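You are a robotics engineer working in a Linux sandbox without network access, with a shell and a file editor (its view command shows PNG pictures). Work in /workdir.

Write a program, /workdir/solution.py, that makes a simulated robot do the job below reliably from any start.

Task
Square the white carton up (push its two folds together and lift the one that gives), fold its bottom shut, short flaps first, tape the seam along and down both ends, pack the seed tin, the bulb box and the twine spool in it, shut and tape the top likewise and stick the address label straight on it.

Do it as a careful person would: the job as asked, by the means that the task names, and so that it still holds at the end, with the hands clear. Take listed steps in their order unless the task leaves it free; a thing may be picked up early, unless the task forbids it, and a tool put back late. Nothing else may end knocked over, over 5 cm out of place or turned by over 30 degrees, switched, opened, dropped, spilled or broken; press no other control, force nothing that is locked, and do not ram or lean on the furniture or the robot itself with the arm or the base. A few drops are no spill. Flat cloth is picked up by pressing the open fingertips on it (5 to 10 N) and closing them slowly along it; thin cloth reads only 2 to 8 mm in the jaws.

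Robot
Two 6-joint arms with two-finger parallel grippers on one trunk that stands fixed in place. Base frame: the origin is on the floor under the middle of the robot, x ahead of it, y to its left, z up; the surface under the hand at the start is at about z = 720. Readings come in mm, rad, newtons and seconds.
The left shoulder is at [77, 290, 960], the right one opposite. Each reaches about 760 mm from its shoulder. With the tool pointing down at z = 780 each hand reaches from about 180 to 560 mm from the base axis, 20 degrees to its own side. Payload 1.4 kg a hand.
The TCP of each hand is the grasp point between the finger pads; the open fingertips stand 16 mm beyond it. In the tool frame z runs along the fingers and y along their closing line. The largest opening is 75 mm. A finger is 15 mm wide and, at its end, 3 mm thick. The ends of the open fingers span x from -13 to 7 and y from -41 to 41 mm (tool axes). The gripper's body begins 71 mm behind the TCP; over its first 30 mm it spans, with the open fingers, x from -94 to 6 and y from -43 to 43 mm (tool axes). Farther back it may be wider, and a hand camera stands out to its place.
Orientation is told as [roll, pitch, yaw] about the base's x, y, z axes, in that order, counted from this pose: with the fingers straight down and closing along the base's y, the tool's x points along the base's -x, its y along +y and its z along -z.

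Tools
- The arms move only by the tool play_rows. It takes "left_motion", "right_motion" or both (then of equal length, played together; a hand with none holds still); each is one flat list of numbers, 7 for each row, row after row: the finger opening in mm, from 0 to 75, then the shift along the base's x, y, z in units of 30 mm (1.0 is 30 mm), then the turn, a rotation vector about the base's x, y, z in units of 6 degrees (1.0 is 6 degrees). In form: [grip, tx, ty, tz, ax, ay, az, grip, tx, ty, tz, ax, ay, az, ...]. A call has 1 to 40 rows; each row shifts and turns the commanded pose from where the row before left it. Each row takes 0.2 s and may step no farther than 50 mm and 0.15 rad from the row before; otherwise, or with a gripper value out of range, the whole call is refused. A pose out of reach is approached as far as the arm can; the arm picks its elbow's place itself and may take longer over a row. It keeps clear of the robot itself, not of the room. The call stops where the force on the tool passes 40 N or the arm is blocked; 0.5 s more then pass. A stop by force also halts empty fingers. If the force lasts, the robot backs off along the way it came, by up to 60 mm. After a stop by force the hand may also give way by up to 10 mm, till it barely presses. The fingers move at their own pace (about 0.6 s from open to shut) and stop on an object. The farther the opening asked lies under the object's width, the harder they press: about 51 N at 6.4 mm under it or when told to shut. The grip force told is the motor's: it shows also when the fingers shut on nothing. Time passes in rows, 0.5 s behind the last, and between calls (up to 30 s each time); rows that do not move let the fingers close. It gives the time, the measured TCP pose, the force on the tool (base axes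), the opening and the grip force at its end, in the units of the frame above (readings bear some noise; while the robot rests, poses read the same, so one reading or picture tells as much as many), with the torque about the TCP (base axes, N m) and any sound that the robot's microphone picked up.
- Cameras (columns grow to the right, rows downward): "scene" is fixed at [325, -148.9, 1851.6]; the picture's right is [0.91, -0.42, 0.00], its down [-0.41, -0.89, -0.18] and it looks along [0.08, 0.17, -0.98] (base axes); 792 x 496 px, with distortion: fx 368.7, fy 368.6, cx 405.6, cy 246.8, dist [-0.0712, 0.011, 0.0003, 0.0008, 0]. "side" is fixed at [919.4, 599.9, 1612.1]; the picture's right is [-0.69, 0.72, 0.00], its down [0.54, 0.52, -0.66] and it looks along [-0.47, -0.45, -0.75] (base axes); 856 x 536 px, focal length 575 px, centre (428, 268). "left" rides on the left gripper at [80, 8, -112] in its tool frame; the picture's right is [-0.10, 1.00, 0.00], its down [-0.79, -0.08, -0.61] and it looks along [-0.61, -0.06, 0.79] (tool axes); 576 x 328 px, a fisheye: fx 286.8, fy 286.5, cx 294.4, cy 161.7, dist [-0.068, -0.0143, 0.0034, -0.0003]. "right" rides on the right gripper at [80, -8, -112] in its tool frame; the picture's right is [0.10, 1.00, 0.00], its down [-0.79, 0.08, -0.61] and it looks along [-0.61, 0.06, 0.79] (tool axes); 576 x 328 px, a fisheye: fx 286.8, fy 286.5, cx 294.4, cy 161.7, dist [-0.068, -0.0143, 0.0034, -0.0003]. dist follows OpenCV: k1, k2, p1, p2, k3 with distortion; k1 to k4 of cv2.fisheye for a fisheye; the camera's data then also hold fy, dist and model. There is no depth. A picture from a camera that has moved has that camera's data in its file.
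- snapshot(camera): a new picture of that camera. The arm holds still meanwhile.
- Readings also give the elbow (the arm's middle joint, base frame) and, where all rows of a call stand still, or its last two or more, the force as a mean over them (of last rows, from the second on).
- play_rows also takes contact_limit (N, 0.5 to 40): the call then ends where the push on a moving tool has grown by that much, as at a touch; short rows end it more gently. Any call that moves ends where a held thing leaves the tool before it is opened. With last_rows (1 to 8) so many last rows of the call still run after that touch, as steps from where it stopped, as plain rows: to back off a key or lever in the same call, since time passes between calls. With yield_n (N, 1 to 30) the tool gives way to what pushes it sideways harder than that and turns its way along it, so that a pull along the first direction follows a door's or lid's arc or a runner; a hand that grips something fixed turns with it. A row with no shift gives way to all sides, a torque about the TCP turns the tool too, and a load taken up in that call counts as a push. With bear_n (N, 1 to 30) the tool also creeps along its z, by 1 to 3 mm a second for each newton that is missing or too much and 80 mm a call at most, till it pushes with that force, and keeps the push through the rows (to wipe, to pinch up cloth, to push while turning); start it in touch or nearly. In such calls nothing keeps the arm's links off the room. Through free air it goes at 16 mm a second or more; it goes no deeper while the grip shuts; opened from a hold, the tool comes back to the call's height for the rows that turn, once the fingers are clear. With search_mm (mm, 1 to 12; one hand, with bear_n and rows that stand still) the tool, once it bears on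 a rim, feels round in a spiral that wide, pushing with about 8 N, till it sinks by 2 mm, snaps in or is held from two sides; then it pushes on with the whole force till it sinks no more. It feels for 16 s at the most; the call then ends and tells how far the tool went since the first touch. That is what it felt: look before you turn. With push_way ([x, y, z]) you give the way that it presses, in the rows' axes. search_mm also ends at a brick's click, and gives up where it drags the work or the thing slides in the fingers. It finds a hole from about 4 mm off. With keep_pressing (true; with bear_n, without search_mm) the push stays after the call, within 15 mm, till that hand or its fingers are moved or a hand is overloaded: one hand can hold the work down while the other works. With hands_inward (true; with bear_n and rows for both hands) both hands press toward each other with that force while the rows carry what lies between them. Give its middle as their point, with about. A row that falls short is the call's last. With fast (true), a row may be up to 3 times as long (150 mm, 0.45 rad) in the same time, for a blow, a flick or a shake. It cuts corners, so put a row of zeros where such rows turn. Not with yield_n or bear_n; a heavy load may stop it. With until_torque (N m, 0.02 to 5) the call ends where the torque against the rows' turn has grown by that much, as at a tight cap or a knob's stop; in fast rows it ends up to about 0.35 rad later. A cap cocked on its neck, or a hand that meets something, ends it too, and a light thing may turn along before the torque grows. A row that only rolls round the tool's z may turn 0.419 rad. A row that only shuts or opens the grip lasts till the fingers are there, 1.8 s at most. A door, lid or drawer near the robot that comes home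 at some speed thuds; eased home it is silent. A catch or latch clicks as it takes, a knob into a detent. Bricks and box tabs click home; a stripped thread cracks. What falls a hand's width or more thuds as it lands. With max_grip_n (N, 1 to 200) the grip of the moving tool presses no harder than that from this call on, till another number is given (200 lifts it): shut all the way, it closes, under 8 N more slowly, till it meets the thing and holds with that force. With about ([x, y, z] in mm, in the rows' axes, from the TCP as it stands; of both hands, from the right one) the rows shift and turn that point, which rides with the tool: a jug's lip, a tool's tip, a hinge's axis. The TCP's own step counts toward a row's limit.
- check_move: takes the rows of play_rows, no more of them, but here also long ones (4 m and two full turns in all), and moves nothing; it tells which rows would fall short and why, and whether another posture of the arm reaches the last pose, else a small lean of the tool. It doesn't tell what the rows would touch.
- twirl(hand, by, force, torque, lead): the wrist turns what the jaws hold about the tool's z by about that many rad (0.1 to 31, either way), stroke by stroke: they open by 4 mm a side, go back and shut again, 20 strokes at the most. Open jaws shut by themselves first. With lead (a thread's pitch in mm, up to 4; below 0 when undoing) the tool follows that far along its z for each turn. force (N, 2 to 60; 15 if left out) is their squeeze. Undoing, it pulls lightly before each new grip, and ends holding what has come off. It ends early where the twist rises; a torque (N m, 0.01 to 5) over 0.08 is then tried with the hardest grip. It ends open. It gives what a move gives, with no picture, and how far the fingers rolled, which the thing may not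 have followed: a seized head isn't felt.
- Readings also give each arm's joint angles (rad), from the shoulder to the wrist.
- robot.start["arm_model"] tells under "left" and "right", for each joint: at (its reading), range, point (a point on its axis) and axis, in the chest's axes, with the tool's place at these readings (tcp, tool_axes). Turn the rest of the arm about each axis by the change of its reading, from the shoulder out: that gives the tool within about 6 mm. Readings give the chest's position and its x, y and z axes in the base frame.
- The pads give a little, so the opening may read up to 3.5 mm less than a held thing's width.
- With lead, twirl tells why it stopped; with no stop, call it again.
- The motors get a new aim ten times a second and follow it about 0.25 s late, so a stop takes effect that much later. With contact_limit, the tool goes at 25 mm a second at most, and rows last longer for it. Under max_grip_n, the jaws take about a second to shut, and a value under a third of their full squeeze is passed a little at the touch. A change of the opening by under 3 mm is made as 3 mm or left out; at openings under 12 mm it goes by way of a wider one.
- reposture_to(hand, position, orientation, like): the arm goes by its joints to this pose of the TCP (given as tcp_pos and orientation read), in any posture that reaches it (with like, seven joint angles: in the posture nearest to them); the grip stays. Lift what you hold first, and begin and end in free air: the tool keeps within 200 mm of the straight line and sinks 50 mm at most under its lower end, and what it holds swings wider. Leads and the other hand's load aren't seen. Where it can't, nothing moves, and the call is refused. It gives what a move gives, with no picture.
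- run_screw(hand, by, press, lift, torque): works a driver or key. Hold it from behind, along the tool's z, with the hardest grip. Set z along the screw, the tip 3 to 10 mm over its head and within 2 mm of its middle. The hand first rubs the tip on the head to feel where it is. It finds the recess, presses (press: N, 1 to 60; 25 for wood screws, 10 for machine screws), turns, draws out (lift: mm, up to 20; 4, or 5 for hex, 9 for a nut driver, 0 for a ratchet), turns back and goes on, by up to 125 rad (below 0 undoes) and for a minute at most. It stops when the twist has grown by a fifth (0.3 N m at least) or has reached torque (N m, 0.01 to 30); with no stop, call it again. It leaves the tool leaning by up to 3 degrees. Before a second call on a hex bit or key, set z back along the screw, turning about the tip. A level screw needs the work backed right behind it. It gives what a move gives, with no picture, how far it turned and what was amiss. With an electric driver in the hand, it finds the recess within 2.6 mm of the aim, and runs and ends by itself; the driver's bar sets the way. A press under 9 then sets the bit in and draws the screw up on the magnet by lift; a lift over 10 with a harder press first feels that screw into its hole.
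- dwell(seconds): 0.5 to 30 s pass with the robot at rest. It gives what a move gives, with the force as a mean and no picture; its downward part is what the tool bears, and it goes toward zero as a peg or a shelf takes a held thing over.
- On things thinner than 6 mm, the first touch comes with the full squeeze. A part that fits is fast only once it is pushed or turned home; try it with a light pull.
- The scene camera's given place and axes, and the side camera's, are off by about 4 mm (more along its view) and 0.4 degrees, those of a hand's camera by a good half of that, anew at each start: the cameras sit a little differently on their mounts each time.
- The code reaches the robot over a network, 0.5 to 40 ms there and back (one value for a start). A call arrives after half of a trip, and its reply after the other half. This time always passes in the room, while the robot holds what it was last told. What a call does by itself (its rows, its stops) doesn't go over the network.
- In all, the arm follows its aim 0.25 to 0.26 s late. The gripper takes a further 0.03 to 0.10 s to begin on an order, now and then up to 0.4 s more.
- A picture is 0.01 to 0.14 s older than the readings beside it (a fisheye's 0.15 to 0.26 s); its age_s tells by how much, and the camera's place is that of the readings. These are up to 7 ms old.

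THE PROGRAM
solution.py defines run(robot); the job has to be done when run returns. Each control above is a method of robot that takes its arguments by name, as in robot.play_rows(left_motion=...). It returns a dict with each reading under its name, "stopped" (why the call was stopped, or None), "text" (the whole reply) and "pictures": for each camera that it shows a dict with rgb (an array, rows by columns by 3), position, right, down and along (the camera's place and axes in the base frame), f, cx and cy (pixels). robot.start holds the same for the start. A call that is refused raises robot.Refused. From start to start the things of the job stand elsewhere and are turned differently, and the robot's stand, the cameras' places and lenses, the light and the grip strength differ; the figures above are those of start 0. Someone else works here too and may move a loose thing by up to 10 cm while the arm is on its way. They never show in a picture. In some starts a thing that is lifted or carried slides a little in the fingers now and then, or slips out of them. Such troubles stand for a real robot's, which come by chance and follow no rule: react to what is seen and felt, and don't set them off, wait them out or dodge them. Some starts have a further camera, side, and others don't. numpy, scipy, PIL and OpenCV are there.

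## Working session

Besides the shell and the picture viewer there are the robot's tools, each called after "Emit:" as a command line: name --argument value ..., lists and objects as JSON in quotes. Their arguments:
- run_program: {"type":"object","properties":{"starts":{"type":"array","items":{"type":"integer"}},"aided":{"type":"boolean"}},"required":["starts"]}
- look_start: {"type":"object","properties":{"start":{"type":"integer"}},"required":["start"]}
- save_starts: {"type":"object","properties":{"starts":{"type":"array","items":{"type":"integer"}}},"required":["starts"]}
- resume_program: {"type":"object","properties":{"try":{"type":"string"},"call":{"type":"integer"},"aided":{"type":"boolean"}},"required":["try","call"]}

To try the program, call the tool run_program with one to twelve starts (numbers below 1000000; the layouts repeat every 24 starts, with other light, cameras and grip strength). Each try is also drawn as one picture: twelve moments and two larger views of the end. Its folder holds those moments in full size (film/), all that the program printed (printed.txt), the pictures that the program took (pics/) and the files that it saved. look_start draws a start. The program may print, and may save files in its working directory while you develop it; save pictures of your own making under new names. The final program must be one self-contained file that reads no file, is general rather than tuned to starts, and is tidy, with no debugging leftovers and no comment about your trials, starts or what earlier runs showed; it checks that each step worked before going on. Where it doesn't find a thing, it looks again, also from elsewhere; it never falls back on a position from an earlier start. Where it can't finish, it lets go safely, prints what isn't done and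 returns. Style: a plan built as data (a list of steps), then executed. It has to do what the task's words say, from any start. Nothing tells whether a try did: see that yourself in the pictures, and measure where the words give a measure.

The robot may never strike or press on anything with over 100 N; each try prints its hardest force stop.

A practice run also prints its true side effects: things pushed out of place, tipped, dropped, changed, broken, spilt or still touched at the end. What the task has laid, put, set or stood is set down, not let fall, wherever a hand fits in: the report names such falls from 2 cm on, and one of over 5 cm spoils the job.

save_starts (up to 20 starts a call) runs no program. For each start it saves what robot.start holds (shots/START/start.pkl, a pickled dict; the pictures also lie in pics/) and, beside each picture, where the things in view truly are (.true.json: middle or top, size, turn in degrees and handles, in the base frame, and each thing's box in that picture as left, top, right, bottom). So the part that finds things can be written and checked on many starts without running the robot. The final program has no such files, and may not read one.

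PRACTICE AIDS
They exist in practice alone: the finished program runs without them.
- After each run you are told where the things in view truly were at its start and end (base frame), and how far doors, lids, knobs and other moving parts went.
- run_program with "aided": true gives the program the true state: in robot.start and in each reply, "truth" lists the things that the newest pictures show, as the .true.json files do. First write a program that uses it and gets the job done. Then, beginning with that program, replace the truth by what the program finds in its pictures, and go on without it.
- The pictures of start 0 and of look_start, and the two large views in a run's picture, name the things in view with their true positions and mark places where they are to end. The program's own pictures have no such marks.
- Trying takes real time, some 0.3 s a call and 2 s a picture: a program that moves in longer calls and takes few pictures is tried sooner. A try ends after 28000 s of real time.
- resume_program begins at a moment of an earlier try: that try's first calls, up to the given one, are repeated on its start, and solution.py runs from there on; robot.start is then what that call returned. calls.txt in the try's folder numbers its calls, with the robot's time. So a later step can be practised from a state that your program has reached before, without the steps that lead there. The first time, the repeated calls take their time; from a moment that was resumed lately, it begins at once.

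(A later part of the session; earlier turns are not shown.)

```bash
cd /workdir; ls; wc -l dev/src/*.py dev/*.py
```

```text
dev
pics
runs
shots
solution.py
start0
v
    94 dev/src/00_head.py
    60 dev/src/10_camera.py
    72 dev/src/15_shapes.py
   258 dev/src/20_arm.py
   126 dev/src/30_flat.py
    43 dev/src/50_job.py
    13 dev/build.py
    32 dev/cam.py
    18 dev/dry.py
    44 dev/e1.py
    11 dev/e10.py
    19 dev/e11.py
    29 dev/e12.py
    51 dev/e13.py
    44 dev/e14.py
    51 dev/e15.py
    23 dev/e2.py
    32 dev/e3.py
    20 dev/e4.py
    56 dev/e5.py
    10 dev/e6.py
    27 dev/e7.py
    10 dev/e8.py
    15 dev/e9.py
    25 dev/e_loosen.py
    26 dev/fiterr.py
    27 dev/fiterr2.py
    30 dev/fitkp.py
    19 dev/gunsearch.py
    73 dev/harness.py
    38 dev/kin.py
    18 dev/kin0.py
    22 dev/lay.py
    14 dev/m.py
     6 dev/ov.py
    68 dev/pnp.py
    47 dev/pnp2.py
    88 dev/probe_calib.py
    38 dev/s2.py
    31 dev/s3.py
     9 dev/s4.py
    18 dev/shp.py
   663 dev/sol.py
    12 dev/sq_ok.py
    10 dev/t1.py
    10 dev/t2.py
     9 dev/t_flat.py
    29 dev/views.py
  2488 total
```

```bash
cd /workdir; cat dev/src/00_head.py dev/src/10_camera.py dev/src/15_shapes.py
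```

```text
"""Set up a flat carton, pack it, tape it shut and label it, with two soft-jointed arms.

Lengths are in mm and angles in degrees (joint angles in rad). A pose is a 4 x 4 matrix.
"""
import time
from collections import namedtuple

import cv2
import numpy as np
from scipy import ndimage
from scipy.optimize import least_squares
from scipy.spatial.distance import cdist
from scipy.spatial.transform import Rotation

TABLE = 720.0
X, Y, Z = np.eye(3)
inverse = np.linalg.inv
norm = np.linalg.norm


class Failed(Exception):
    """A step did not work."""


# ---------------------------------------------------------------- geometry

def unit(vector):
    vector = np.asarray(vector, float)
    return vector / (norm(vector, axis=-1, keepdims=True) + 1e-12)


def wrap(angle, period=360.0):
    return (angle + period / 2) % period - period / 2


def sin(angle):
    return np.sin(np.radians(angle))


def cos(angle):
    return np.cos(np.radians(angle))


def bearing(vector):
    return np.degrees(np.arctan2(vector[1], vector[0]))


def shift(x=0.0, y=0.0, z=0.0):
    pose = np.eye(4)
    pose[:3, 3] = x, y, z
    return pose


def rx(angle):
    c, s = cos(angle), sin(angle)
    return np.array([[1, 0, 0, 0], [0, c, -s, 0], [0, s, c, 0], [0, 0, 0, 1.0]])


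def ry(angle):
    c, s = cos(angle), sin(angle)
    return np.array([[c, 0, s, 0], [0, 1, 0, 0], [-s, 0, c, 0], [0, 0, 0, 1.0]])


def rz(angle):
    c, s = cos(angle), sin(angle)
    return np.array([[c, -s, 0, 0], [s, c, 0, 0], [0, 0, 1, 0], [0, 0, 0, 1.0]])


def twist(six):
    """The pose made of a shift and a rotation vector."""
    pose = shift(*six[:3])
    pose[:3, :3] = cv2.Rodrigues(np.radians(np.asarray(six[3:], float)))[0]
    return pose


def nudged(pose, six):
    """The pose shifted, and turned about its own origin, in the base's axes."""
    result = shift(*(pose[:3, 3] + six[:3]))
    result[:3, :3] = twist(six)[:3, :3] @ pose[:3, :3]
    return result


def difference(start, end):
    """The six numbers that nudge one pose onto the other."""
    turn = Rotation.from_matrix(end[:3, :3] @ start[:3, :3].T).as_rotvec(degrees=True)
    return np.r_[end[:3, 3] - start[:3, 3], turn]


def carry(pose, points):
    return np.asarray(points, float) @ pose[:3, :3].T + pose[:3, 3]


def on_table(x, y, yaw):
    return shift(x, y, TABLE) @ rz(yaw)
# ---------------------------------------------------------------- pictures

class Picture:
    """An image together with its camera's lens and pose."""

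    def __init__(self, data, pose=None):
        self.rgb = np.asarray(data["rgb"], np.uint8)
        self.grey = cv2.GaussianBlur(self.rgb.astype(np.float32).mean(2), (0, 0), 0.7)
        self.focal = np.array([data["f"], data.get("fy", data["f"])])
        self.centre = np.array([data["cx"], data["cy"]])
        self.fisheye = data.get("model") == "fisheye"
        self.dist = np.r_[data.get("dist", []), np.zeros(5)]
        self.usable = np.ones(self.grey.shape, np.uint8)
        if pose is None:
            pose = np.eye(4)
            pose[:3] = np.stack([data[key] for key in ("right", "down", "along", "position")], 1)
        self.pose = pose

    def project(self, points, pose=None):
        x, y, z = np.moveaxis(carry(inverse(self.pose if pose is None else pose), points), -1, 0)
        k = self.dist
        if self.fisheye:
            radius = np.maximum(np.hypot(x, y), 1e-9)
            angle = np.minimum(np.arctan2(radius, z), 1.6)
            gain = angle * np.polyval([k[3], k[2], k[1], k[0], 1], angle ** 2) / radius
            u, v = x * gain, y * gain
        else:
            x, y = x / np.maximum(z, 1), y / np.maximum(z, 1)
            r2 = x * x + y * y
            gain = np.polyval([k[4], k[1], k[0], 1], r2)
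            u = x * gain + 2 * k[2] * x * y + k[3] * (r2 + 2 * x * x)
            v = y * gain + 2 * k[3] * x * y + k[2] * (r2 + 2 * y * y)
        return np.stack([u, v], -1) * self.focal + self.centre

    def colours(self, points):
        """The colours seen at a grid of points; black where the picture has none."""
        pixels = self.project(points).astype(np.float32)
        seen = cv2.remap(self.usable, pixels, None, cv2.INTER_NEAREST)
        return cv2.remap(self.rgb, pixels, None, cv2.INTER_LINEAR) * seen[..., None]

    def profiles(self, points, along, outward, reach, pose=None, image=None):
        """Brightness across edges, in quarter-pixel steps, with its pixels and normals."""
        middle = self.project(points, pose)
        tangent = unit(self.project(points + along, pose) - middle)
        normal = tangent[:, ::-1] * [1, -1]
        normal *= np.sign(((self.project(points + outward, pose) - middle) * normal).sum(1))[:, None]
        pixels = middle[:, None] + normal[:, None] * np.arange(-reach, reach + 0.01, 0.25)[:, None]
        image = self.grey if image is None else image
        values = np.mean([read_at(image, pixels + step * tangent[:, None]) for step in (-2.4, -0.8, 0.8, 2.4)], 0)
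        return values, pixels, normal, read_at(self.usable, pixels, 0).min(1) > 0


def read_at(image, pixels, order=1):
    return ndimage.map_coordinates(image, [pixels[..., 1], pixels[..., 0]], order=order)


def grid(pose, xs, ys):
    """Points in the pose's xy plane, as rows along x."""
    x, y = np.meshgrid(xs, ys)
    return carry(pose, np.stack([x, y, np.zeros_like(x)], -1))
# ---------------------------------------------------------------- shapes

Block = namedtuple("Block", "pose half")


def block(pose, xs, ys, zs):
    """The block that spans these ranges in the pose's frame."""
    spans = np.array([xs, ys, zs], float)
    return Block(pose @ shift(*spans.mean(1)), abs(spans[:, 1] - spans[:, 0]) / 2)


def beads(start, end, count):
    """Balls (x, y, z, radius) in a row."""
    return np.linspace(start, end, count)


def moved(pose, balls):
    return np.c_[carry(pose, balls[:, :3]), balls[:, 3]]


def gap(balls, blocks):
    """The least distance between balls and blocks."""
    least = 999.0
    for pose, half in blocks:
        beyond = abs((balls[:, :3] - pose[:3, 3]) @ pose[:3, :3]) - half
        least = min(least, (norm(beyond.clip(0), axis=1) + beyond.max(1).clip(None, 0) - balls[:, 3]).min())
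    return least


def apart(balls, others):
    return (cdist(balls[:, :3], others[:, :3]) - balls[:, 3:] - others[:, 3]).min()


def hand_shape(opening):
    """The hand as balls in the tool frame."""
    parts = [beads((-44, 0, -112, 33), (-44, 0, -166, 36), 3), beads((-10, 0, -121, 7), (70, 0, -121, 8), 6),
             beads((87, -8, -121, 14), (87, 8, -121, 14), 2)]
    parts += [beads((-80, y, z, 15), (-8, y, z, 15), 5) for y in (-30, 0, 30) for z in (-72, -90)]
    for s in (1, -1):
        for edge in ([(3, 14, 2), (3, 4, 3), (3, -8, 3), (1, -22, 5), (-3, -40, 9), (-6, -56, 12)],
                     [(-3, 14, 2), (-10, 6, 3), (-21, -9, 3), (-31, -27, 6), (-42, -45, 9), (-60, -56, 12)]):
            parts.append([(x, s * (opening / 2 + r), z, r) for x, z, r in edge])
    return np.vstack(parts)


# The carton's frame: in its middle, x along its length, z toward the top. Its walls are numbered
# right (+x), front (+y), left, back; its flaps likewise, the four bottom ones first.
LENGTH, WIDTH, HEIGHT, FLAP = 210.0, 150.0, 101.0, 75.0


def carton_panels(pose, corner=90.0, flaps=np.zeros(8)):
    """The walls and flaps as blocks, each with its z outward; the corner angle shears the carton."""
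    panels = []
    lean = WIDTH / 2 * np.array([-cos(corner), sin(corner), 0])
    for side, (middle, turn) in enumerate(((X * LENGTH / 2, 90 - corner), (lean, 90),
                                           (-X * LENGTH / 2, 270 - corner), (-lean, 270))):
        half = np.array([LENGTH / 2, HEIGHT / 2, 1.5] if side % 2 else [WIDTH / 2, HEIGHT / 2 - 3.5, 1.5])
        panels.append(Block(pose @ shift(*middle) @ rz(turn + 90) @ rx(90), half))
    for index, angle in enumerate(flaps):
        wall, half = panels[index % 4]
        hinge = wall @ rz(180 * (index < 4)) @ shift(y=half[1]) @ rx(-angle)
        panels.append(Block(hinge @ shift(y=FLAP / 2 + 0.5), np.array([half[0] - 3, FLAP / 2, 1.5])))
    return panels


# The tape gun's frame: in the middle of its roller, x from the handle to the nose, y toward the roll,
# z along the roller (up, as the gun lies).
ROLLER, HANDLE, HUB = 12.0, 33.3, np.array([-105.0, 58.0, 0.0])
GUN_SHAPE = np.vstack(
    [beads((-280, HANDLE, 0, 17), (-170, HANDLE, 0, 17), 7), [(*HUB, 30)]]
    + [beads((0, 0, z, 12), (-60, 25, z, 12), 5) for z in (-17, 0, 17)]
    + [[(*HUB + [41 * cos(a), 41 * sin(a), z], 14) for a in range(0, 360, 30)] for z in (-15, 15)])
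```

```bash
cd /workdir; cat dev/src/20_arm.py dev/src/50_job.py
```

```text
# ---------------------------------------------------------------- arms

JOINT_LOW = np.array([-2.583, -1.536, 0.035, -1.536, 0.035, -2.059])
JOINT_HIGH = np.array([3.019, 2.059, 3.054, 1.536, 3.107, 2.059])
UPPER_ARM, FOREARM, ELBOW_KINK = 264.0, np.hypot(245, 60), np.arctan2(60, 245)
FLANGE = shift(166.3, 0, -44) @ ry(90)
STIFFNESS = np.array([80.0, 80, 80, 10, 10, 10])          # of the motors, N m / rad
GIVE = np.radians([0.07, 0.07, 0.08, 0.55, 0.55, 0.55])   # behind the motors, rad / N m
BACKLASH = np.radians([0.15, 0, 0, 0, 0.1, 0.12])
FRICTION = np.radians([0.33, 1.35, 1.1, 1.35, 1.1, 0.75])  # how far each joint stays behind its command
LEAD = np.array([0, 0, 0, 0.7, 0.4, 0.4])                 # rows by which the wrist trails the other joints
FINGERTIP = 16.0
PARKED = np.array([-1.0, -0.25, 1.95, 0.95, 1.57, 0.0])


def tool(tip, heading=0.0, tilt=0.0, roll=0.0):
    """The hand with its fingertips at a point, tilted from upright to point toward a heading."""
    return shift(*tip) @ rz(heading) @ ry(-tilt) @ rz(roll) @ ry(180) @ shift(z=-FINGERTIP)


# What an arm does in one leg: where to (a pose or joint angles), the finger opening, the push at the end.
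Order = namedtuple("Order", "to grip push", defaults=(None, None, (0, 0, 0)))


class Arm:
    """One arm: its kinematics, its errors as calibrated, and what it was last told."""

    def __init__(self, name, side):
        self.name, self.side = name, side
        self.base = np.array([60, 300 * side, 960.0])
        self.mount = shift(79.55, 7.75 * side, -112) @ rz(5.6 * side) @ ry(-37.8) @ rz(90)
        self.errors = np.zeros(15)      # joint zeros, the base's place, the camera's mount
        self.friction = FRICTION
        self.droop = np.radians([0.0, 0.15, 0.25, 0.0, 0.0, 0.0])
        self.load = (0.0, np.zeros(3))  # weight in N and its place in the tool frame
        self.point = Z * FINGERTIP      # where pushes act, in the tool frame
        self.push = np.zeros(3)
        self.grip = 75.0
        self.way = np.zeros(6)          # the direction in which each joint last moved
        self.aim = self.sent = self.joints = self.width = self.force = None

    def links(self, q):
        """The frames of the six joints and of the tool."""
        a, s = np.degrees(q), self.side
        frames = [shift(*self.base) @ rz(-s * a[0])]
        for step in (shift(20) @ ry(a[1]), shift(z=UPPER_ARM) @ ry(a[2] - 90), shift(245, 0, 60) @ ry(a[3]),
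                     shift(74) @ rz(s * (a[4] - 90)), rx(-s * a[5]), FLANGE):
            frames.append(frames[-1] @ step)
        return frames

    def solve(self, pose):
        """Nominal joint angles for a pose, and their margin to the limits (negative: out of reach)."""
        wrist = carry(pose, [-44, 0, -166.3]) - self.base
        yaw = bearing(wrist)
        fingers = (rz(-yaw) @ pose)[:3, 2]
        pitch = np.radians(wrap(bearing([fingers[0], -fingers[2]]) - 60) + 60)
        swing = np.arcsin(np.clip(fingers[1], -1, 1))
        out, up = norm(wrist[:2]) - 20 - 74 * np.cos(pitch), wrist[2] + 74 * np.sin(pitch)
        bend = (out ** 2 + up ** 2 - UPPER_ARM ** 2 - FOREARM ** 2) / (2 * UPPER_ARM * FOREARM)
        elbow = np.arccos(np.clip(bend, -1, 0.995))
        shoulder = np.arctan2(out, up) - np.arctan2(FOREARM * np.sin(elbow), UPPER_ARM + FOREARM * np.cos(elbow))
        rest = (rz(yaw) @ ry(np.degrees(pitch)) @ rz(np.degrees(swing))).T @ pose @ ry(-90)
        q = np.array([-self.side * np.radians(yaw), shoulder, elbow + ELBOW_KINK,
                      pitch + np.pi / 2 - shoulder - elbow - ELBOW_KINK, np.pi / 2 + self.side * swing,
                      -self.side * np.arctan2(rest[2, 1], rest[1, 1])])
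        return q, min((q - JOINT_LOW).min(), (JOINT_HIGH - q).min(), 2 * (0.98 - bend))

    def jacobian(self, frames, point):
        """How a point of the tool moves with each joint, in m / rad."""
        axes = np.array([-self.side * frames[0][:3, 2], frames[1][:3, 1], frames[2][:3, 1], frames[3][:3, 1],
                         self.side * frames[4][:3, 2], -self.side * frames[5][:3, 0]])
        return np.cross(axes, point - np.array([frame[:3, 3] for frame in frames[:6]])) / 1000

    def load_torque(self, frames):
        return -self.load[0] * self.jacobian(frames, carry(frames[6], self.load[1]))[:, 2]

    def sag(self, q):
        """How far gravity bends each joint beyond its motor's reading."""
        frames = self.links(q)
        torque = self.load_torque(frames)
        for weight, link, place in ((12, 2, (0, 0, 0)), (6, 3, (0, 0, 0)), (5, 4, (0, 0, 0)), (7, 6, (-40, 0, -105))):
            torque[:link] -= weight * self.jacobian(frames, carry(frames[link], place))[:link, 2]
        return torque * GIVE

    def true_pose(self, bent, errors=None):
        errors = self.errors if errors is None else errors
        return shift(*errors[6:9]) @ self.links(bent + np.radians(errors[:6]))[6]

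    def camera_pose(self, bent, errors=None):
        errors = self.errors if errors is None else errors
        return self.true_pose(bent, errors) @ nudged(self.mount, errors[9:15])

    def joints_for(self, pose):
        """The motor angles that truly bring the tool to a pose, and their margin."""
        q, margin = self.solve(shift(*-self.errors[6:9]) @ pose)
        q = q - np.radians(self.errors[:6]) - self.sag(q)
        return q, min(margin + 0.1, (q - JOINT_LOW).min(), (JOINT_HIGH - q).min(), q[2] - ELBOW_KINK - 0.2)

    def shape(self, q, opening):
        """The forearm, the wrist and the hand as balls."""
        frames = [shift(*self.errors[6:9]) @ frame for frame in self.links(q + np.radians(self.errors[:6]))]
        return np.vstack([moved(frames[2], beads((0, 0, 0, 50), (0, 0, 0, 50), 1)),
                          moved(frames[2], beads((40, 0, 55, 38), (245, 0, 60, 38), 6)),
                          moved(frames[4], beads((0, 0, 0, 35), (0, 0, 60, 33), 2)),
                          moved(self.true_pose(q + self.sag(q)), hand_shape(opening))])

    @property
    def bent(self):
        return self.joints + self.sag(self.joints) - BACKLASH * self.way

    @property
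    def pose(self):
        """Where the tool is."""
        return self.true_pose(self.bent)

    @property
    def goal(self):
        """Where the tool was last sent."""
        return self.true_pose(self.aim + self.sag(self.aim))

    @property
    def tip(self):
        return carry(self.pose, self.point)

    @property
    def lag(self):
        """How far the fingertips are held back from their goal."""
        return carry(self.goal, self.point) - self.tip

    def leg(self, start, target, count):
        """Joint angles along a straight leg to a pose, or to other joint angles."""
        parts = np.arange(1, count + 1) / count
        if target.ndim == 1:
            return [start + (target - start) * part for part in parts]
        origin = self.true_pose(start + self.sag(start))
        whole = difference(origin, target)
        path = [self.joints_for(nudged(origin, whole * part)) for part in parts]
        if min(margin for _, margin in path) < -0.12:
            raise Failed(f"the {self.name} hand cannot reach {target[:3, 3].round()}")
        return [q for q, _ in path]

    def command(self, q, way, push):
        """The pose to ask for so that the joints, against friction and load, come to q and give a push."""
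        frames = self.links(q)
        torque = self.jacobian(frames, carry(frames[6], self.point)) @ push - self.load_torque(frames)
        q = q + self.friction * way - self.droop + torque / STIFFNESS
        return self.links(np.clip(q, JOINT_LOW + 0.01, JOINT_HIGH - 0.01))[6]

    def follow(self, order, count):
        """Commands for one leg; the first only takes up the friction."""
        path = np.array([self.aim] + self.leg(self.aim, self.aim if order.to is None else order.to, count))
        pushes = np.linspace(self.push, self.push if order.to is None else order.push, count + 1)
        steps = np.diff(path, axis=0)
        commands = []
        for q, came, goes, push in zip(path, [steps[0], *steps], [0, *steps[1:], 0], pushes):
            self.way = np.clip(self.way + came / np.radians(0.15), -1, 1)
            commands.append(self.command(q + LEAD * goes, self.way, push))
        self.aim, self.push = path[-1], pushes[-1]
        self.grip = self.grip if order.grip is None else float(order.grip)
        return commands

    def learn(self):
        """Correct the friction figures by what the joints lack of their aim, and set out for the rest."""
        lack = np.clip(self.aim - self.joints, -0.015, 0.015)
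        lack *= abs(lack) > 0.0015
        self.friction = np.clip(self.friction + lack * self.way / 2, 0.4 * FRICTION, 1.6 * FRICTION)
        self.droop = np.clip(self.droop - lack * abs(self.way) / 2, -0.012, 0.015)
        self.way = np.where(lack, np.sign(lack), self.way)

    def duration(self, order, speed):
        """The rows that a leg needs."""
        rows = 0 if order.grip is None else abs(order.grip - self.grip) / 25
        if order.to is not None:
            whole = difference(self.goal, order.to if order.to.ndim == 2 else self.true_pose(order.to))
            rows = max(rows, max(norm(whole[:3]), 3 * norm(whole[3:])) / (0.2 * speed))
        return int(np.ceil(rows))


class Rig:
    """Both arms and the cameras."""

    def __init__(self, robot):
        self.robot = robot
        self.left, self.right = self.arms = Arm("left", 1), Arm("right", -1)
        self.read(robot.start)
        for arm in self.arms:
            arm.aim, arm.sent = arm.joints, arm.links(arm.joints)[6]

    def read(self, reply):
        for arm in self.arms:
            arm.joints = np.delete(reply[arm.name + "_joint angles"], 2)
            arm.width = reply[arm.name + "_width"]
            arm.force = np.array(reply[arm.name + "_ft_force"])
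        return reply["stopped"] or ("out of reach" if "out of reach" in reply["text"] else None)

    def wait(self, seconds=0.5):
        self.read(self.robot.dwell(seconds=seconds))

    def anchor(self, arm, q):
        """Send the arm to joint angles by an absolute order, so that its command is known."""
        pose = arm.links(q)[6]
        angles = Rotation.from_matrix((pose @ ry(180))[:3, :3]).as_euler("xyz")
        self.read(self.robot.reposture_to(hand=arm.name, position=pose[:3, 3].tolist(), orientation=angles.tolist(),
                                          like=np.insert(q, 2, 0).tolist()))
        arm.aim, arm.sent, arm.way, arm.push = q, pose, np.zeros(6), np.zeros(3)

    def move(self, *legs, speed=150.0, **options):
        """Play legs one after another.

        A leg maps arms to an Order or just its target, and may set its own "speed" in mm/s or least "rows".
        """
        moving = [arm for arm in self.arms if any(arm in leg for leg in legs)]
        rows = [row for leg in legs for row in self.rows(moving, leg, leg.get("speed", speed))]
        for first in range(0, len(rows), 40):
            motions = {arm.name + "_motion": [float(v) for row in rows[first:first + 40] for v in row[i]]
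                       for i, arm in enumerate(moving)}
            stopped = self.read(self.robot.play_rows(**motions, **options))
            if stopped:
                for arm in moving:
                    self.anchor(arm, arm.joints)
                raise Failed(f"a move was stopped ({stopped})")

    @staticmethod
    def rows(moving, leg, speed):
        """The rows of one leg, with the arms' aims brought up to date."""
        orders = [leg.get(arm, Order()) for arm in moving]
        orders = [order if isinstance(order, Order) else Order(order) for order in orders]
        count = max(leg.get("rows", 1), *(arm.duration(order, speed) for arm, order in zip(moving, orders)))
        rows = []
        for index, poses in enumerate(zip(*(arm.follow(order, count) for arm, order in zip(moving, orders)))):
            steps = np.array([difference(arm.sent, pose) for arm, pose in zip(moving, poses)])
            size = max(norm(steps[:, :3], axis=1).max() / 49, norm(steps[:, 3:], axis=1).max() / 8.5)
            if index or size > 0.15:
                parts = int(size) + 1
                rows += [[np.r_[arm.grip, step[:3] / 30, step[3:] / 6]
                          for arm, step in zip(moving, steps / parts)]] * parts
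                for arm, pose in zip(moving, poses):
                    arm.sent = pose
        return rows

    def settle(self, *arms, within=1.2):
        """Bring hands that hang in free air closer to their goals."""
        for _ in range(4):
            off = [arm for arm in arms if norm(arm.lag) > within]
            if off:
                self.wait()
                for arm in off:
                    arm.learn()
                self.move({arm: Order() for arm in off})

    def scene(self):
        return Picture(self.robot.snapshot(camera="scene")["pictures"]["scene"])

    def glance(self, *arms):
        """Pictures from hand cameras, once the arms have come to rest."""
        self.wait()
        return [Picture(self.robot.snapshot(camera=arm.name)["pictures"][arm.name], arm.camera_pose(arm.bent))
                for arm in arms]
# ---------------------------------------------------------------- the job

# Views of the flat carton for calibration: inward heading, tilt, roll, the camera's distance.
VIEWS = ((95, 40, -5, 400), (65, 30, 35, 350), (5, 55, 125, 390), (-20, 55, 175, 300),
         (-20, 30, 15, 360), (65, 10, -65, 370), (90, 50, -165, 400), (60, 55, -120, 380))


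class Job(Rig):
    """The steps of the job, and what is known about the things on the table."""

    def __init__(self, robot):
        super().__init__(robot)
        self.flat = None

    def park(self, *arms):
        self.move({arm: PARKED for arm in arms or self.arms}, speed=240)

    def begin(self):
        for arm in self.arms:
            self.anchor(arm, PARKED)

    def see_flat(self):
        for _ in range(3):
            self.flat = find_flat(self.scene())
            if self.flat is not None:
                return
            self.park()
        raise Failed("the flat carton is not to be seen")

    def calibrate_arms(self):
        self.see_flat()
        for arm in self.arms:
            views = []
            for heading, tilt, roll, distance in VIEWS:
                pose = tool((0, 0, 0), -arm.side * heading, tilt, -arm.side * roll)
                eye = self.flat[:3, 3] + 10 * Z - pose[:3, :3] @ unit([-0.42, 0, 0.9]) * distance
                q, margin = arm.solve(shift(*(eye - (pose @ arm.mount)[:3, 3])) @ pose)
                if margin > 0.04:
                    self.move({arm: q}, speed=240)
                    views.append((*self.glance(arm), arm.bent))
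            self.park(arm)
            if not calibrate(arm, views, self.flat):
                raise Failed(f"the {arm.name} arm could not be calibrated")
```

```bash
cd /workdir; cat dev/e15.py dev/harness.py dev/build.py dev/dry.py dev/l.sh
```

```text
FOCUS=[480,30,860]; FOCUS_R=220
def pinch(C,a,p,corner=90,out=0,up=-8,grip=None):
    return Order(C@rx(90)@shift(-a.side*105)@ry(90-corner)@shift(0,-97,up)@tool((0,0,0),90,90-p)@shift(z=-out),grip)
def seam(j,tag='look'):
    T=tr(j,'angles','inside',tag=tag); t=T['white carton inside']
    w=([t['now'] for n,t in T.items() if n.endswith(('left wall','right wall'))]+[87.5])[0]
    return SPY.W@shift(*t['top'][:2],TABLE+176.5)@rz(t['yaw'])@shift(77*cos(w))@rz(180)
def turn(j):
    L,R=j.arms; C=shift(436.8,1.7,TABLE+126)@rz(-89)@rx(180); G=shift(490,30,TABLE+126)@rz(38-180)@rx(180)
    at=lambda u,z=0:shift(z=z)@nudged(C,difference(C,G)*u); p={L:-42,R:-20}
    both=lambda C,**k:{a:pinch(C,a,p[a],**k) for a in j.arms}
    j.move({a:Order(a.joints_for(o.to)[0],40) for a,o in both(C,out=60).items()},{**both(C),'speed':50})
    j.move({**{a:Order(None,0) for a in j.arms},'rows':6},max_grip_n=25)
    for a in j.arms: a.load=(0.85,np.array([0,0,100.]))
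    j.move(*[both(at(u,8)) for u in np.linspace(0,1,7)],speed=60); st(j); log([a.joints_for(a.goal)[1] for a in j.arms])
    for a in j.arms: a.load=(0,np.array([0,0,100.]))
    j.move(both(G),{**{a:Order(None,60) for a in j.arms},'rows':3},speed=30); j.move({L:pinch(G,L,-45,out=60),R:nudged(R.goal,np.r_[0,0,50,20*sin(38),-20*cos(38),0])}); j.park(); seam(j)
def onflap(D,side,b,r,along=0,rest=0):
    W=D@rz(side); half,dz,M=((106.5,-3.5,230),(77,0,320))[side//90%2]
    n=np.array([cos(b),0,sin(b)]); p=np.array([half-r*sin(b),along,dz+r*cos(b)])+3*n
    return carry(W,p),-W[:3,:3]@n*M/r*np.clip((b-rest)/(12+.75*rest),0,1)
def reporter(j,D):
    def rep(tag,cams=('scene',)): log(tag,*[x for a in j.arms for x in (carry(inverse(D),a.tip),a.lag@D[:3,:3])]); return tr(j,'angles','inside',tag=tag,cams=cams)
    return rep
def brace(j):
    L,R=j.arms; D=seam(j); h=bearing(D[:,0]); rep=reporter(j,D)
    G=lambda out=0:D@shift(-25,-77,45)@tool((0,0,0),0,50)@shift(z=-out)
    def push(side,b,y,rest=0): p,f=onflap(D,side,b,60,y*cos(side),rest); return Order(tool(p,h-90,np.interp(y,[-55,0,35],[52,35,22]) if b>20 else 52),0,f)
    both=lambda o:{L:o,R:Order(G(),push=-o.push*[.7,.7,0])}
    j.move({R:Order(R.joints_for(shift(z=60)@G())[0],40),L:Order(L.joints_for(shift(z=45)@push(0,-25,-55).to)[0],0)},{R:G(),L:push(0,-18,-55),'speed':50})
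    j.move({R:Order(None,0),'rows':6},max_grip_n=25); rep('grip')
    for bs in (((0,-55),(12,-55),(25,-55)),((45,-45),(65,-30),(85,-15),(110,-15))): j.move(*[both(push(0,*b)) for b in bs],speed=50); rep('far')
    j.move(*[both(push(0,b,-15,110)) for b in (80,50)],{L:shift(z=70)@push(0,50,-15).to},{L:shift(z=45)@push(180,-25,25).to},{L:push(180,-18,25)})
    for bs in (((0,25),(12,25),(25,20)),((45,15),(65,10),(85,10),(110,10))): j.move(*[both(push(180,*b)) for b in bs],speed=50); rep('near')
    j.move(*[both(push(180,b,10,110)) for b in (80,50)],{L:shift(z=70)@push(180,50,10).to},{R:Order(None,40),'rows':3},{R:shift(z=60)@G()}); j.park()
def fold(j):
    L,R=j.arms; D=seam(j); h=bearing(D[:,0]); rep=reporter(j,D)
    def near(b): p,f=onflap(D,180,b,45,25,55); return Order(tool(p,h+10,58),0,f)
    def far(b,r=58,extra=0): p,f=onflap(D,0,b,r,10,55); return Order(tool(p,h-90,30)@shift(y=-39),75,f-extra*Z)
    L.point=np.array([0,39,16.])
    j.move({a:Order(a.joints_for(shift(z=60)@o.to)[0],o.grip) for a,o in ((L,far(45)),(R,near(35)))},{L:far(45),R:near(40)})
    j.move(*[{L:far(b),R:near(c)} for b,c in ((50,60),(55,80),(62,98))],speed=50); rep('half')
    j.move({L:far(75,62)},{L:far(85,67)},{L:far(94,67)},speed=40); rep('both'); L.point=16*Z
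    def G(b,out=0): return D@shift(-70,-77)@rx(-b)@shift(z=40)@tool((0,0,0),0,80)@shift(z=-out)
    j.move({L:far(94,67,3.5),R:near(70).to},{R:shift(*D[:3,:3]@[-90,0,30])@near(70).to},{R:Order(G(0,60),30)},{R:G(0),'speed':50}); j.move({R:Order(None,0),'rows':6},max_grip_n=40); rep('grip')
    for bs in ((15,30),(50,70)): j.move(*[{R:Order(G(b),push=-1*Z)} for b in bs],speed=60); rep('roll',('scene','side'))
    def left(b,r=60,rest=0): p,f=onflap(D,90,b,r,0,rest); return Order(tool(p,h-90,55),0,f)
    j.move({L:shift(z=110)@L.goal},{L:Order(shift(z=50)@left(-20).to,0)},{L:left(-15)}); rep('out')
    for bs in ((0,12,30),(45,60,75,90)): j.move(*[{L:left(b),R:Order(G(65),push=-left(b).push*[.6,.6,0])} for b in bs],speed=40); rep('left')
    j.move(*[{L:left(b).to} for b in (70,50,25)],{L:shift(z=60)@left(25).to},{R:G(50)},{R:G(36)},{R:Order(None,20),'rows':3},{R:G(36,70)},speed=80); j.park(); seam(j)
STEPS=[('x',None)]*6+[('turn',turn),('brace',brace),('fold',fold)]
# ================= dev harness
import pickle, os, sys, traceback, copy
np.set_printoptions(precision=1,suppress=True,linewidth=200)
LOG=open('log.txt','w')
def log(*a):
    print(f'[{SPY.n} {SPY.t:.0f}s]',*a,file=LOG,flush=True)
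class Spy:
    def __init__(s,robot): s.r=robot; s.start=robot.start; s.Refused=robot.Refused; s.n=0; s.t=0; s.truth={}; s.calls=[]; s.k=0; s.W=np.eye(4)
    def __getattr__(s,name):
        def call(**k):
            s.n+=1
            try: r=getattr(s.r,name)(**k)
            except s.Refused as e: log('REFUSED',name,e); raise
            s.t=r.get('time_s',s.t)
            if name=='snapshot':
                s.fresh={t['name']:t for t in r.get('truth',[])}; s.truth.update(s.fresh)
            if r.get('stopped'): log('STOP',r['stopped'])
            if name!='snapshot':
                extra=[l for l in r['text'].split('\n') if not l.startswith(('left_','right_','time_s','chest','left joints','right joints','stops so far','stopped in'))]
                if extra: log('TEXT',extra)
            s.calls.append((s.n,name,k,{a:b for a,b in r.items() if a not in('pictures','text')}))
            return r
        return call
SPY=None
def tr(job,*names,cams=('scene','side'),tag=''):
    """picture(s) + truth in the program's frame"""
    from PIL import Image
    T={}
    for c in cams:
        r=SPY.snapshot(camera=c); T.update(SPY.fresh); d=r['pictures'][c]; im=d['rgb']
        if c in('scene','side'):
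            p=Picture(d); ctr=np.array(FOCUS,float); u,v=p.project(ctr); h=p.focal[0]*FOCUS_R/norm(p.pose[:3,3]-ctr)
            up=p.project(ctr+[30,0,0])-[u,v]; ang=bearing(up)+90 if c=='scene' else 0
            M=cv2.getRotationMatrix2D((float(u),float(v)),float(ang),200/h); M[:,2]+=[200-u,200-v]; im=cv2.warpAffine(im,M,(400,400),flags=cv2.INTER_CUBIC)
        else: im=im[::-1,::-1]
        os.makedirs('v',exist_ok=True); Image.fromarray(im).save(f'v/{SPY.k:03d}_{tag}_{c}.png')
    SPY.k+=1; out=[]
    for n,t in T.items():
        m=n.replace('white carton ','')
        if 'now' in t and 'angles' in names and abs(t['now'])>.5: out.append(''.join(w[0] for w in m.split()[:2])+f"={t['now']:g}")
    out.sort()
    for n,t in T.items():
        m=n.replace('white carton ','')
        if m in names: out.append(f"| {m} {carry(SPY.W,t.get('centre',t.get('top')))} yaw {t.get('yaw')} tilt {t.get('tilt')} {t.get('foot_top_z','')}"+(f" h{carry(SPY.W,t['handles'][0])}" if 'handles' in t else ''))
    log(f'#{SPY.k-1}',tag,*out); return T
FOCUS=[460,0,800]; FOCUS_R=290
def st(job,tag=''):
    log(tag,*[f'{a.name[0]} tip{a.tip} lag{a.lag} w{a.width} F{a.force};' for a in job.arms if norm(a.aim-PARKED)>.01])
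def gauge(job):
    T=SPY.start.get('truth')
    if T:
        t={t['name']:t for t in T}['white carton inside']; F=shift(*t['top'][:2],TABLE)@rz(t['yaw'])@shift(75,44.3); SPY.W=job.flat@inverse(F)
    log('errors',job.left.errors,job.right.errors,'flat',job.flat[:2,3],bearing(job.flat[:,0]))
def run(robot):
    global SPY
    SPY=Spy(robot); steps=list(STEPS); first=0
    if 'from' in OPT:
        d,k=OPT['from'].split(':'); first=int(k)
        state=pickle.load(open(f'/workdir/runs/{d}/state{first}.pkl','rb'))
        job=Job.__new__(Job); job.__dict__.update(state['job']); job.robot=SPY
        job.left,job.right=job.arms=Arm('left',1),Arm('right',-1)
        for a,s in zip(job.arms,state['arms']): a.__dict__.update({k:v for k,v in s.items() if k not in('friction','droop') or 'push' in s})
        SPY.n,SPY.W,SPY.t=state['n'],state['W'],state['t']
    else: job=Job(SPY)
    try:
        for i,step in enumerate(steps+[None]):
            if i<first: continue
            pickle.dump(dict(job={k:v for k,v in job.__dict__.items() if k not in('robot','left','right','arms')},arms=[a.__dict__ for a in job.arms],n=SPY.n,W=SPY.W,t=SPY.t),open(f'state{i}.pkl','wb'))
            if step is None or str(i)==OPT.get('until'): log('== end',i); break
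            log('== step',i,step[0]); step[1](job,*step[2:])
    except Exception:
        log("EXC",[l.strip()[:110] for l in traceback.format_exc().split(chr(10)) if l.strip() and l.strip()[0] not in "~^"][-5:]); print('EXC')
    pickle.dump(SPY.calls,open('calls.pkl','wb'))
#!/usr/bin/env python3
"""build.py final | build.py dev [exp.py] [from=RUN:STEP] [until=STEP]"""
import sys,glob
src='\n\n'.join(open(f).read() for f in sorted(glob.glob('/workdir/dev/src/*.py')))
open('/workdir/dev/sol.py','w').write(src)
if len(sys.argv)>1:
    if sys.argv[1]=='dev':
        opt=dict(a.split('=',1) for a in sys.argv[2:] if '=' in a)
        src+='\n\nOPT=%r\n'%opt+open('/workdir/dev/harness.py').read()
        for a in sys.argv[2:]:
            if '=' not in a: src+='\n'+open(a).read()
    open('/workdir/solution.py','w').write(src)
compile(src,'solution.py','exec')
"""dry run of solution.py (dev build) with an ideal robot: finds reach errors and python errors. truth from last calls.pkl of the from-run"""
import sys,os,pickle,numpy as np,glob,importlib.util
os.makedirs('/tmp/dry',exist_ok=True); os.chdir('/tmp/dry')
sp=importlib.util.spec_from_file_location('solution','/workdir/solution.py'); S=importlib.util.module_from_spec(sp); sys.modules['solution']=S; sp.loader.exec_module(S)
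worst=[]
def move(self,*legs,speed=150.,**o):
    moving=[a for a in self.arms if any(a in l for l in legs)]
    for l in legs:
        q0={a:a.aim for a in self.arms}; self.rows(moving,l,l.get('speed',speed))
        for a in self.arms: a.joints=a.aim; a.width=a.grip
        m=min(a.joints_for(a.goal)[1] for a in moving)
        d=min(S.apart(*[a.shape(q0[a]+(a.aim-q0[a])*u,a.grip) for a in self.arms]) for u in (.25,.5,.75,1))
        if m<.1 or d<15: print('line',sys._getframe(1).f_lineno,sys._getframe(1).f_code.co_name,'margin',round(m,2),'apart',round(d),[np.degrees(a.aim).round() for a in moving])
S.Rig.move=move; S.Rig.wait=lambda *a,**k:None; S.Rig.settle=lambda *a,**k:None
S.tr=lambda *a,**k:{}
exec(' '.join(sys.argv[1:]),S.__dict__)
class R: start={}; Refused=KeyError
S.run(R); print([l for l in open('log.txt') if 'EXC' in l])
#!/bin/bash
# l.sh [glob for montage] [cols] : log of last run
rm -f /workdir/v/a.png; d=$(ls -d /workdir/runs/* | tail -1); echo $d; cut -c1-${W:-240} $d/log.txt | sed 's/  */ /g; s/\[ /[/g; s/ \]/]/g; s/ tilt None//'
[ -n "$1" ] && python3 /workdir/dev/m.py a ${2:-4} ${3:-1} $(eval ls $d/v/$1 2>/dev/null) 2>/dev/null
```

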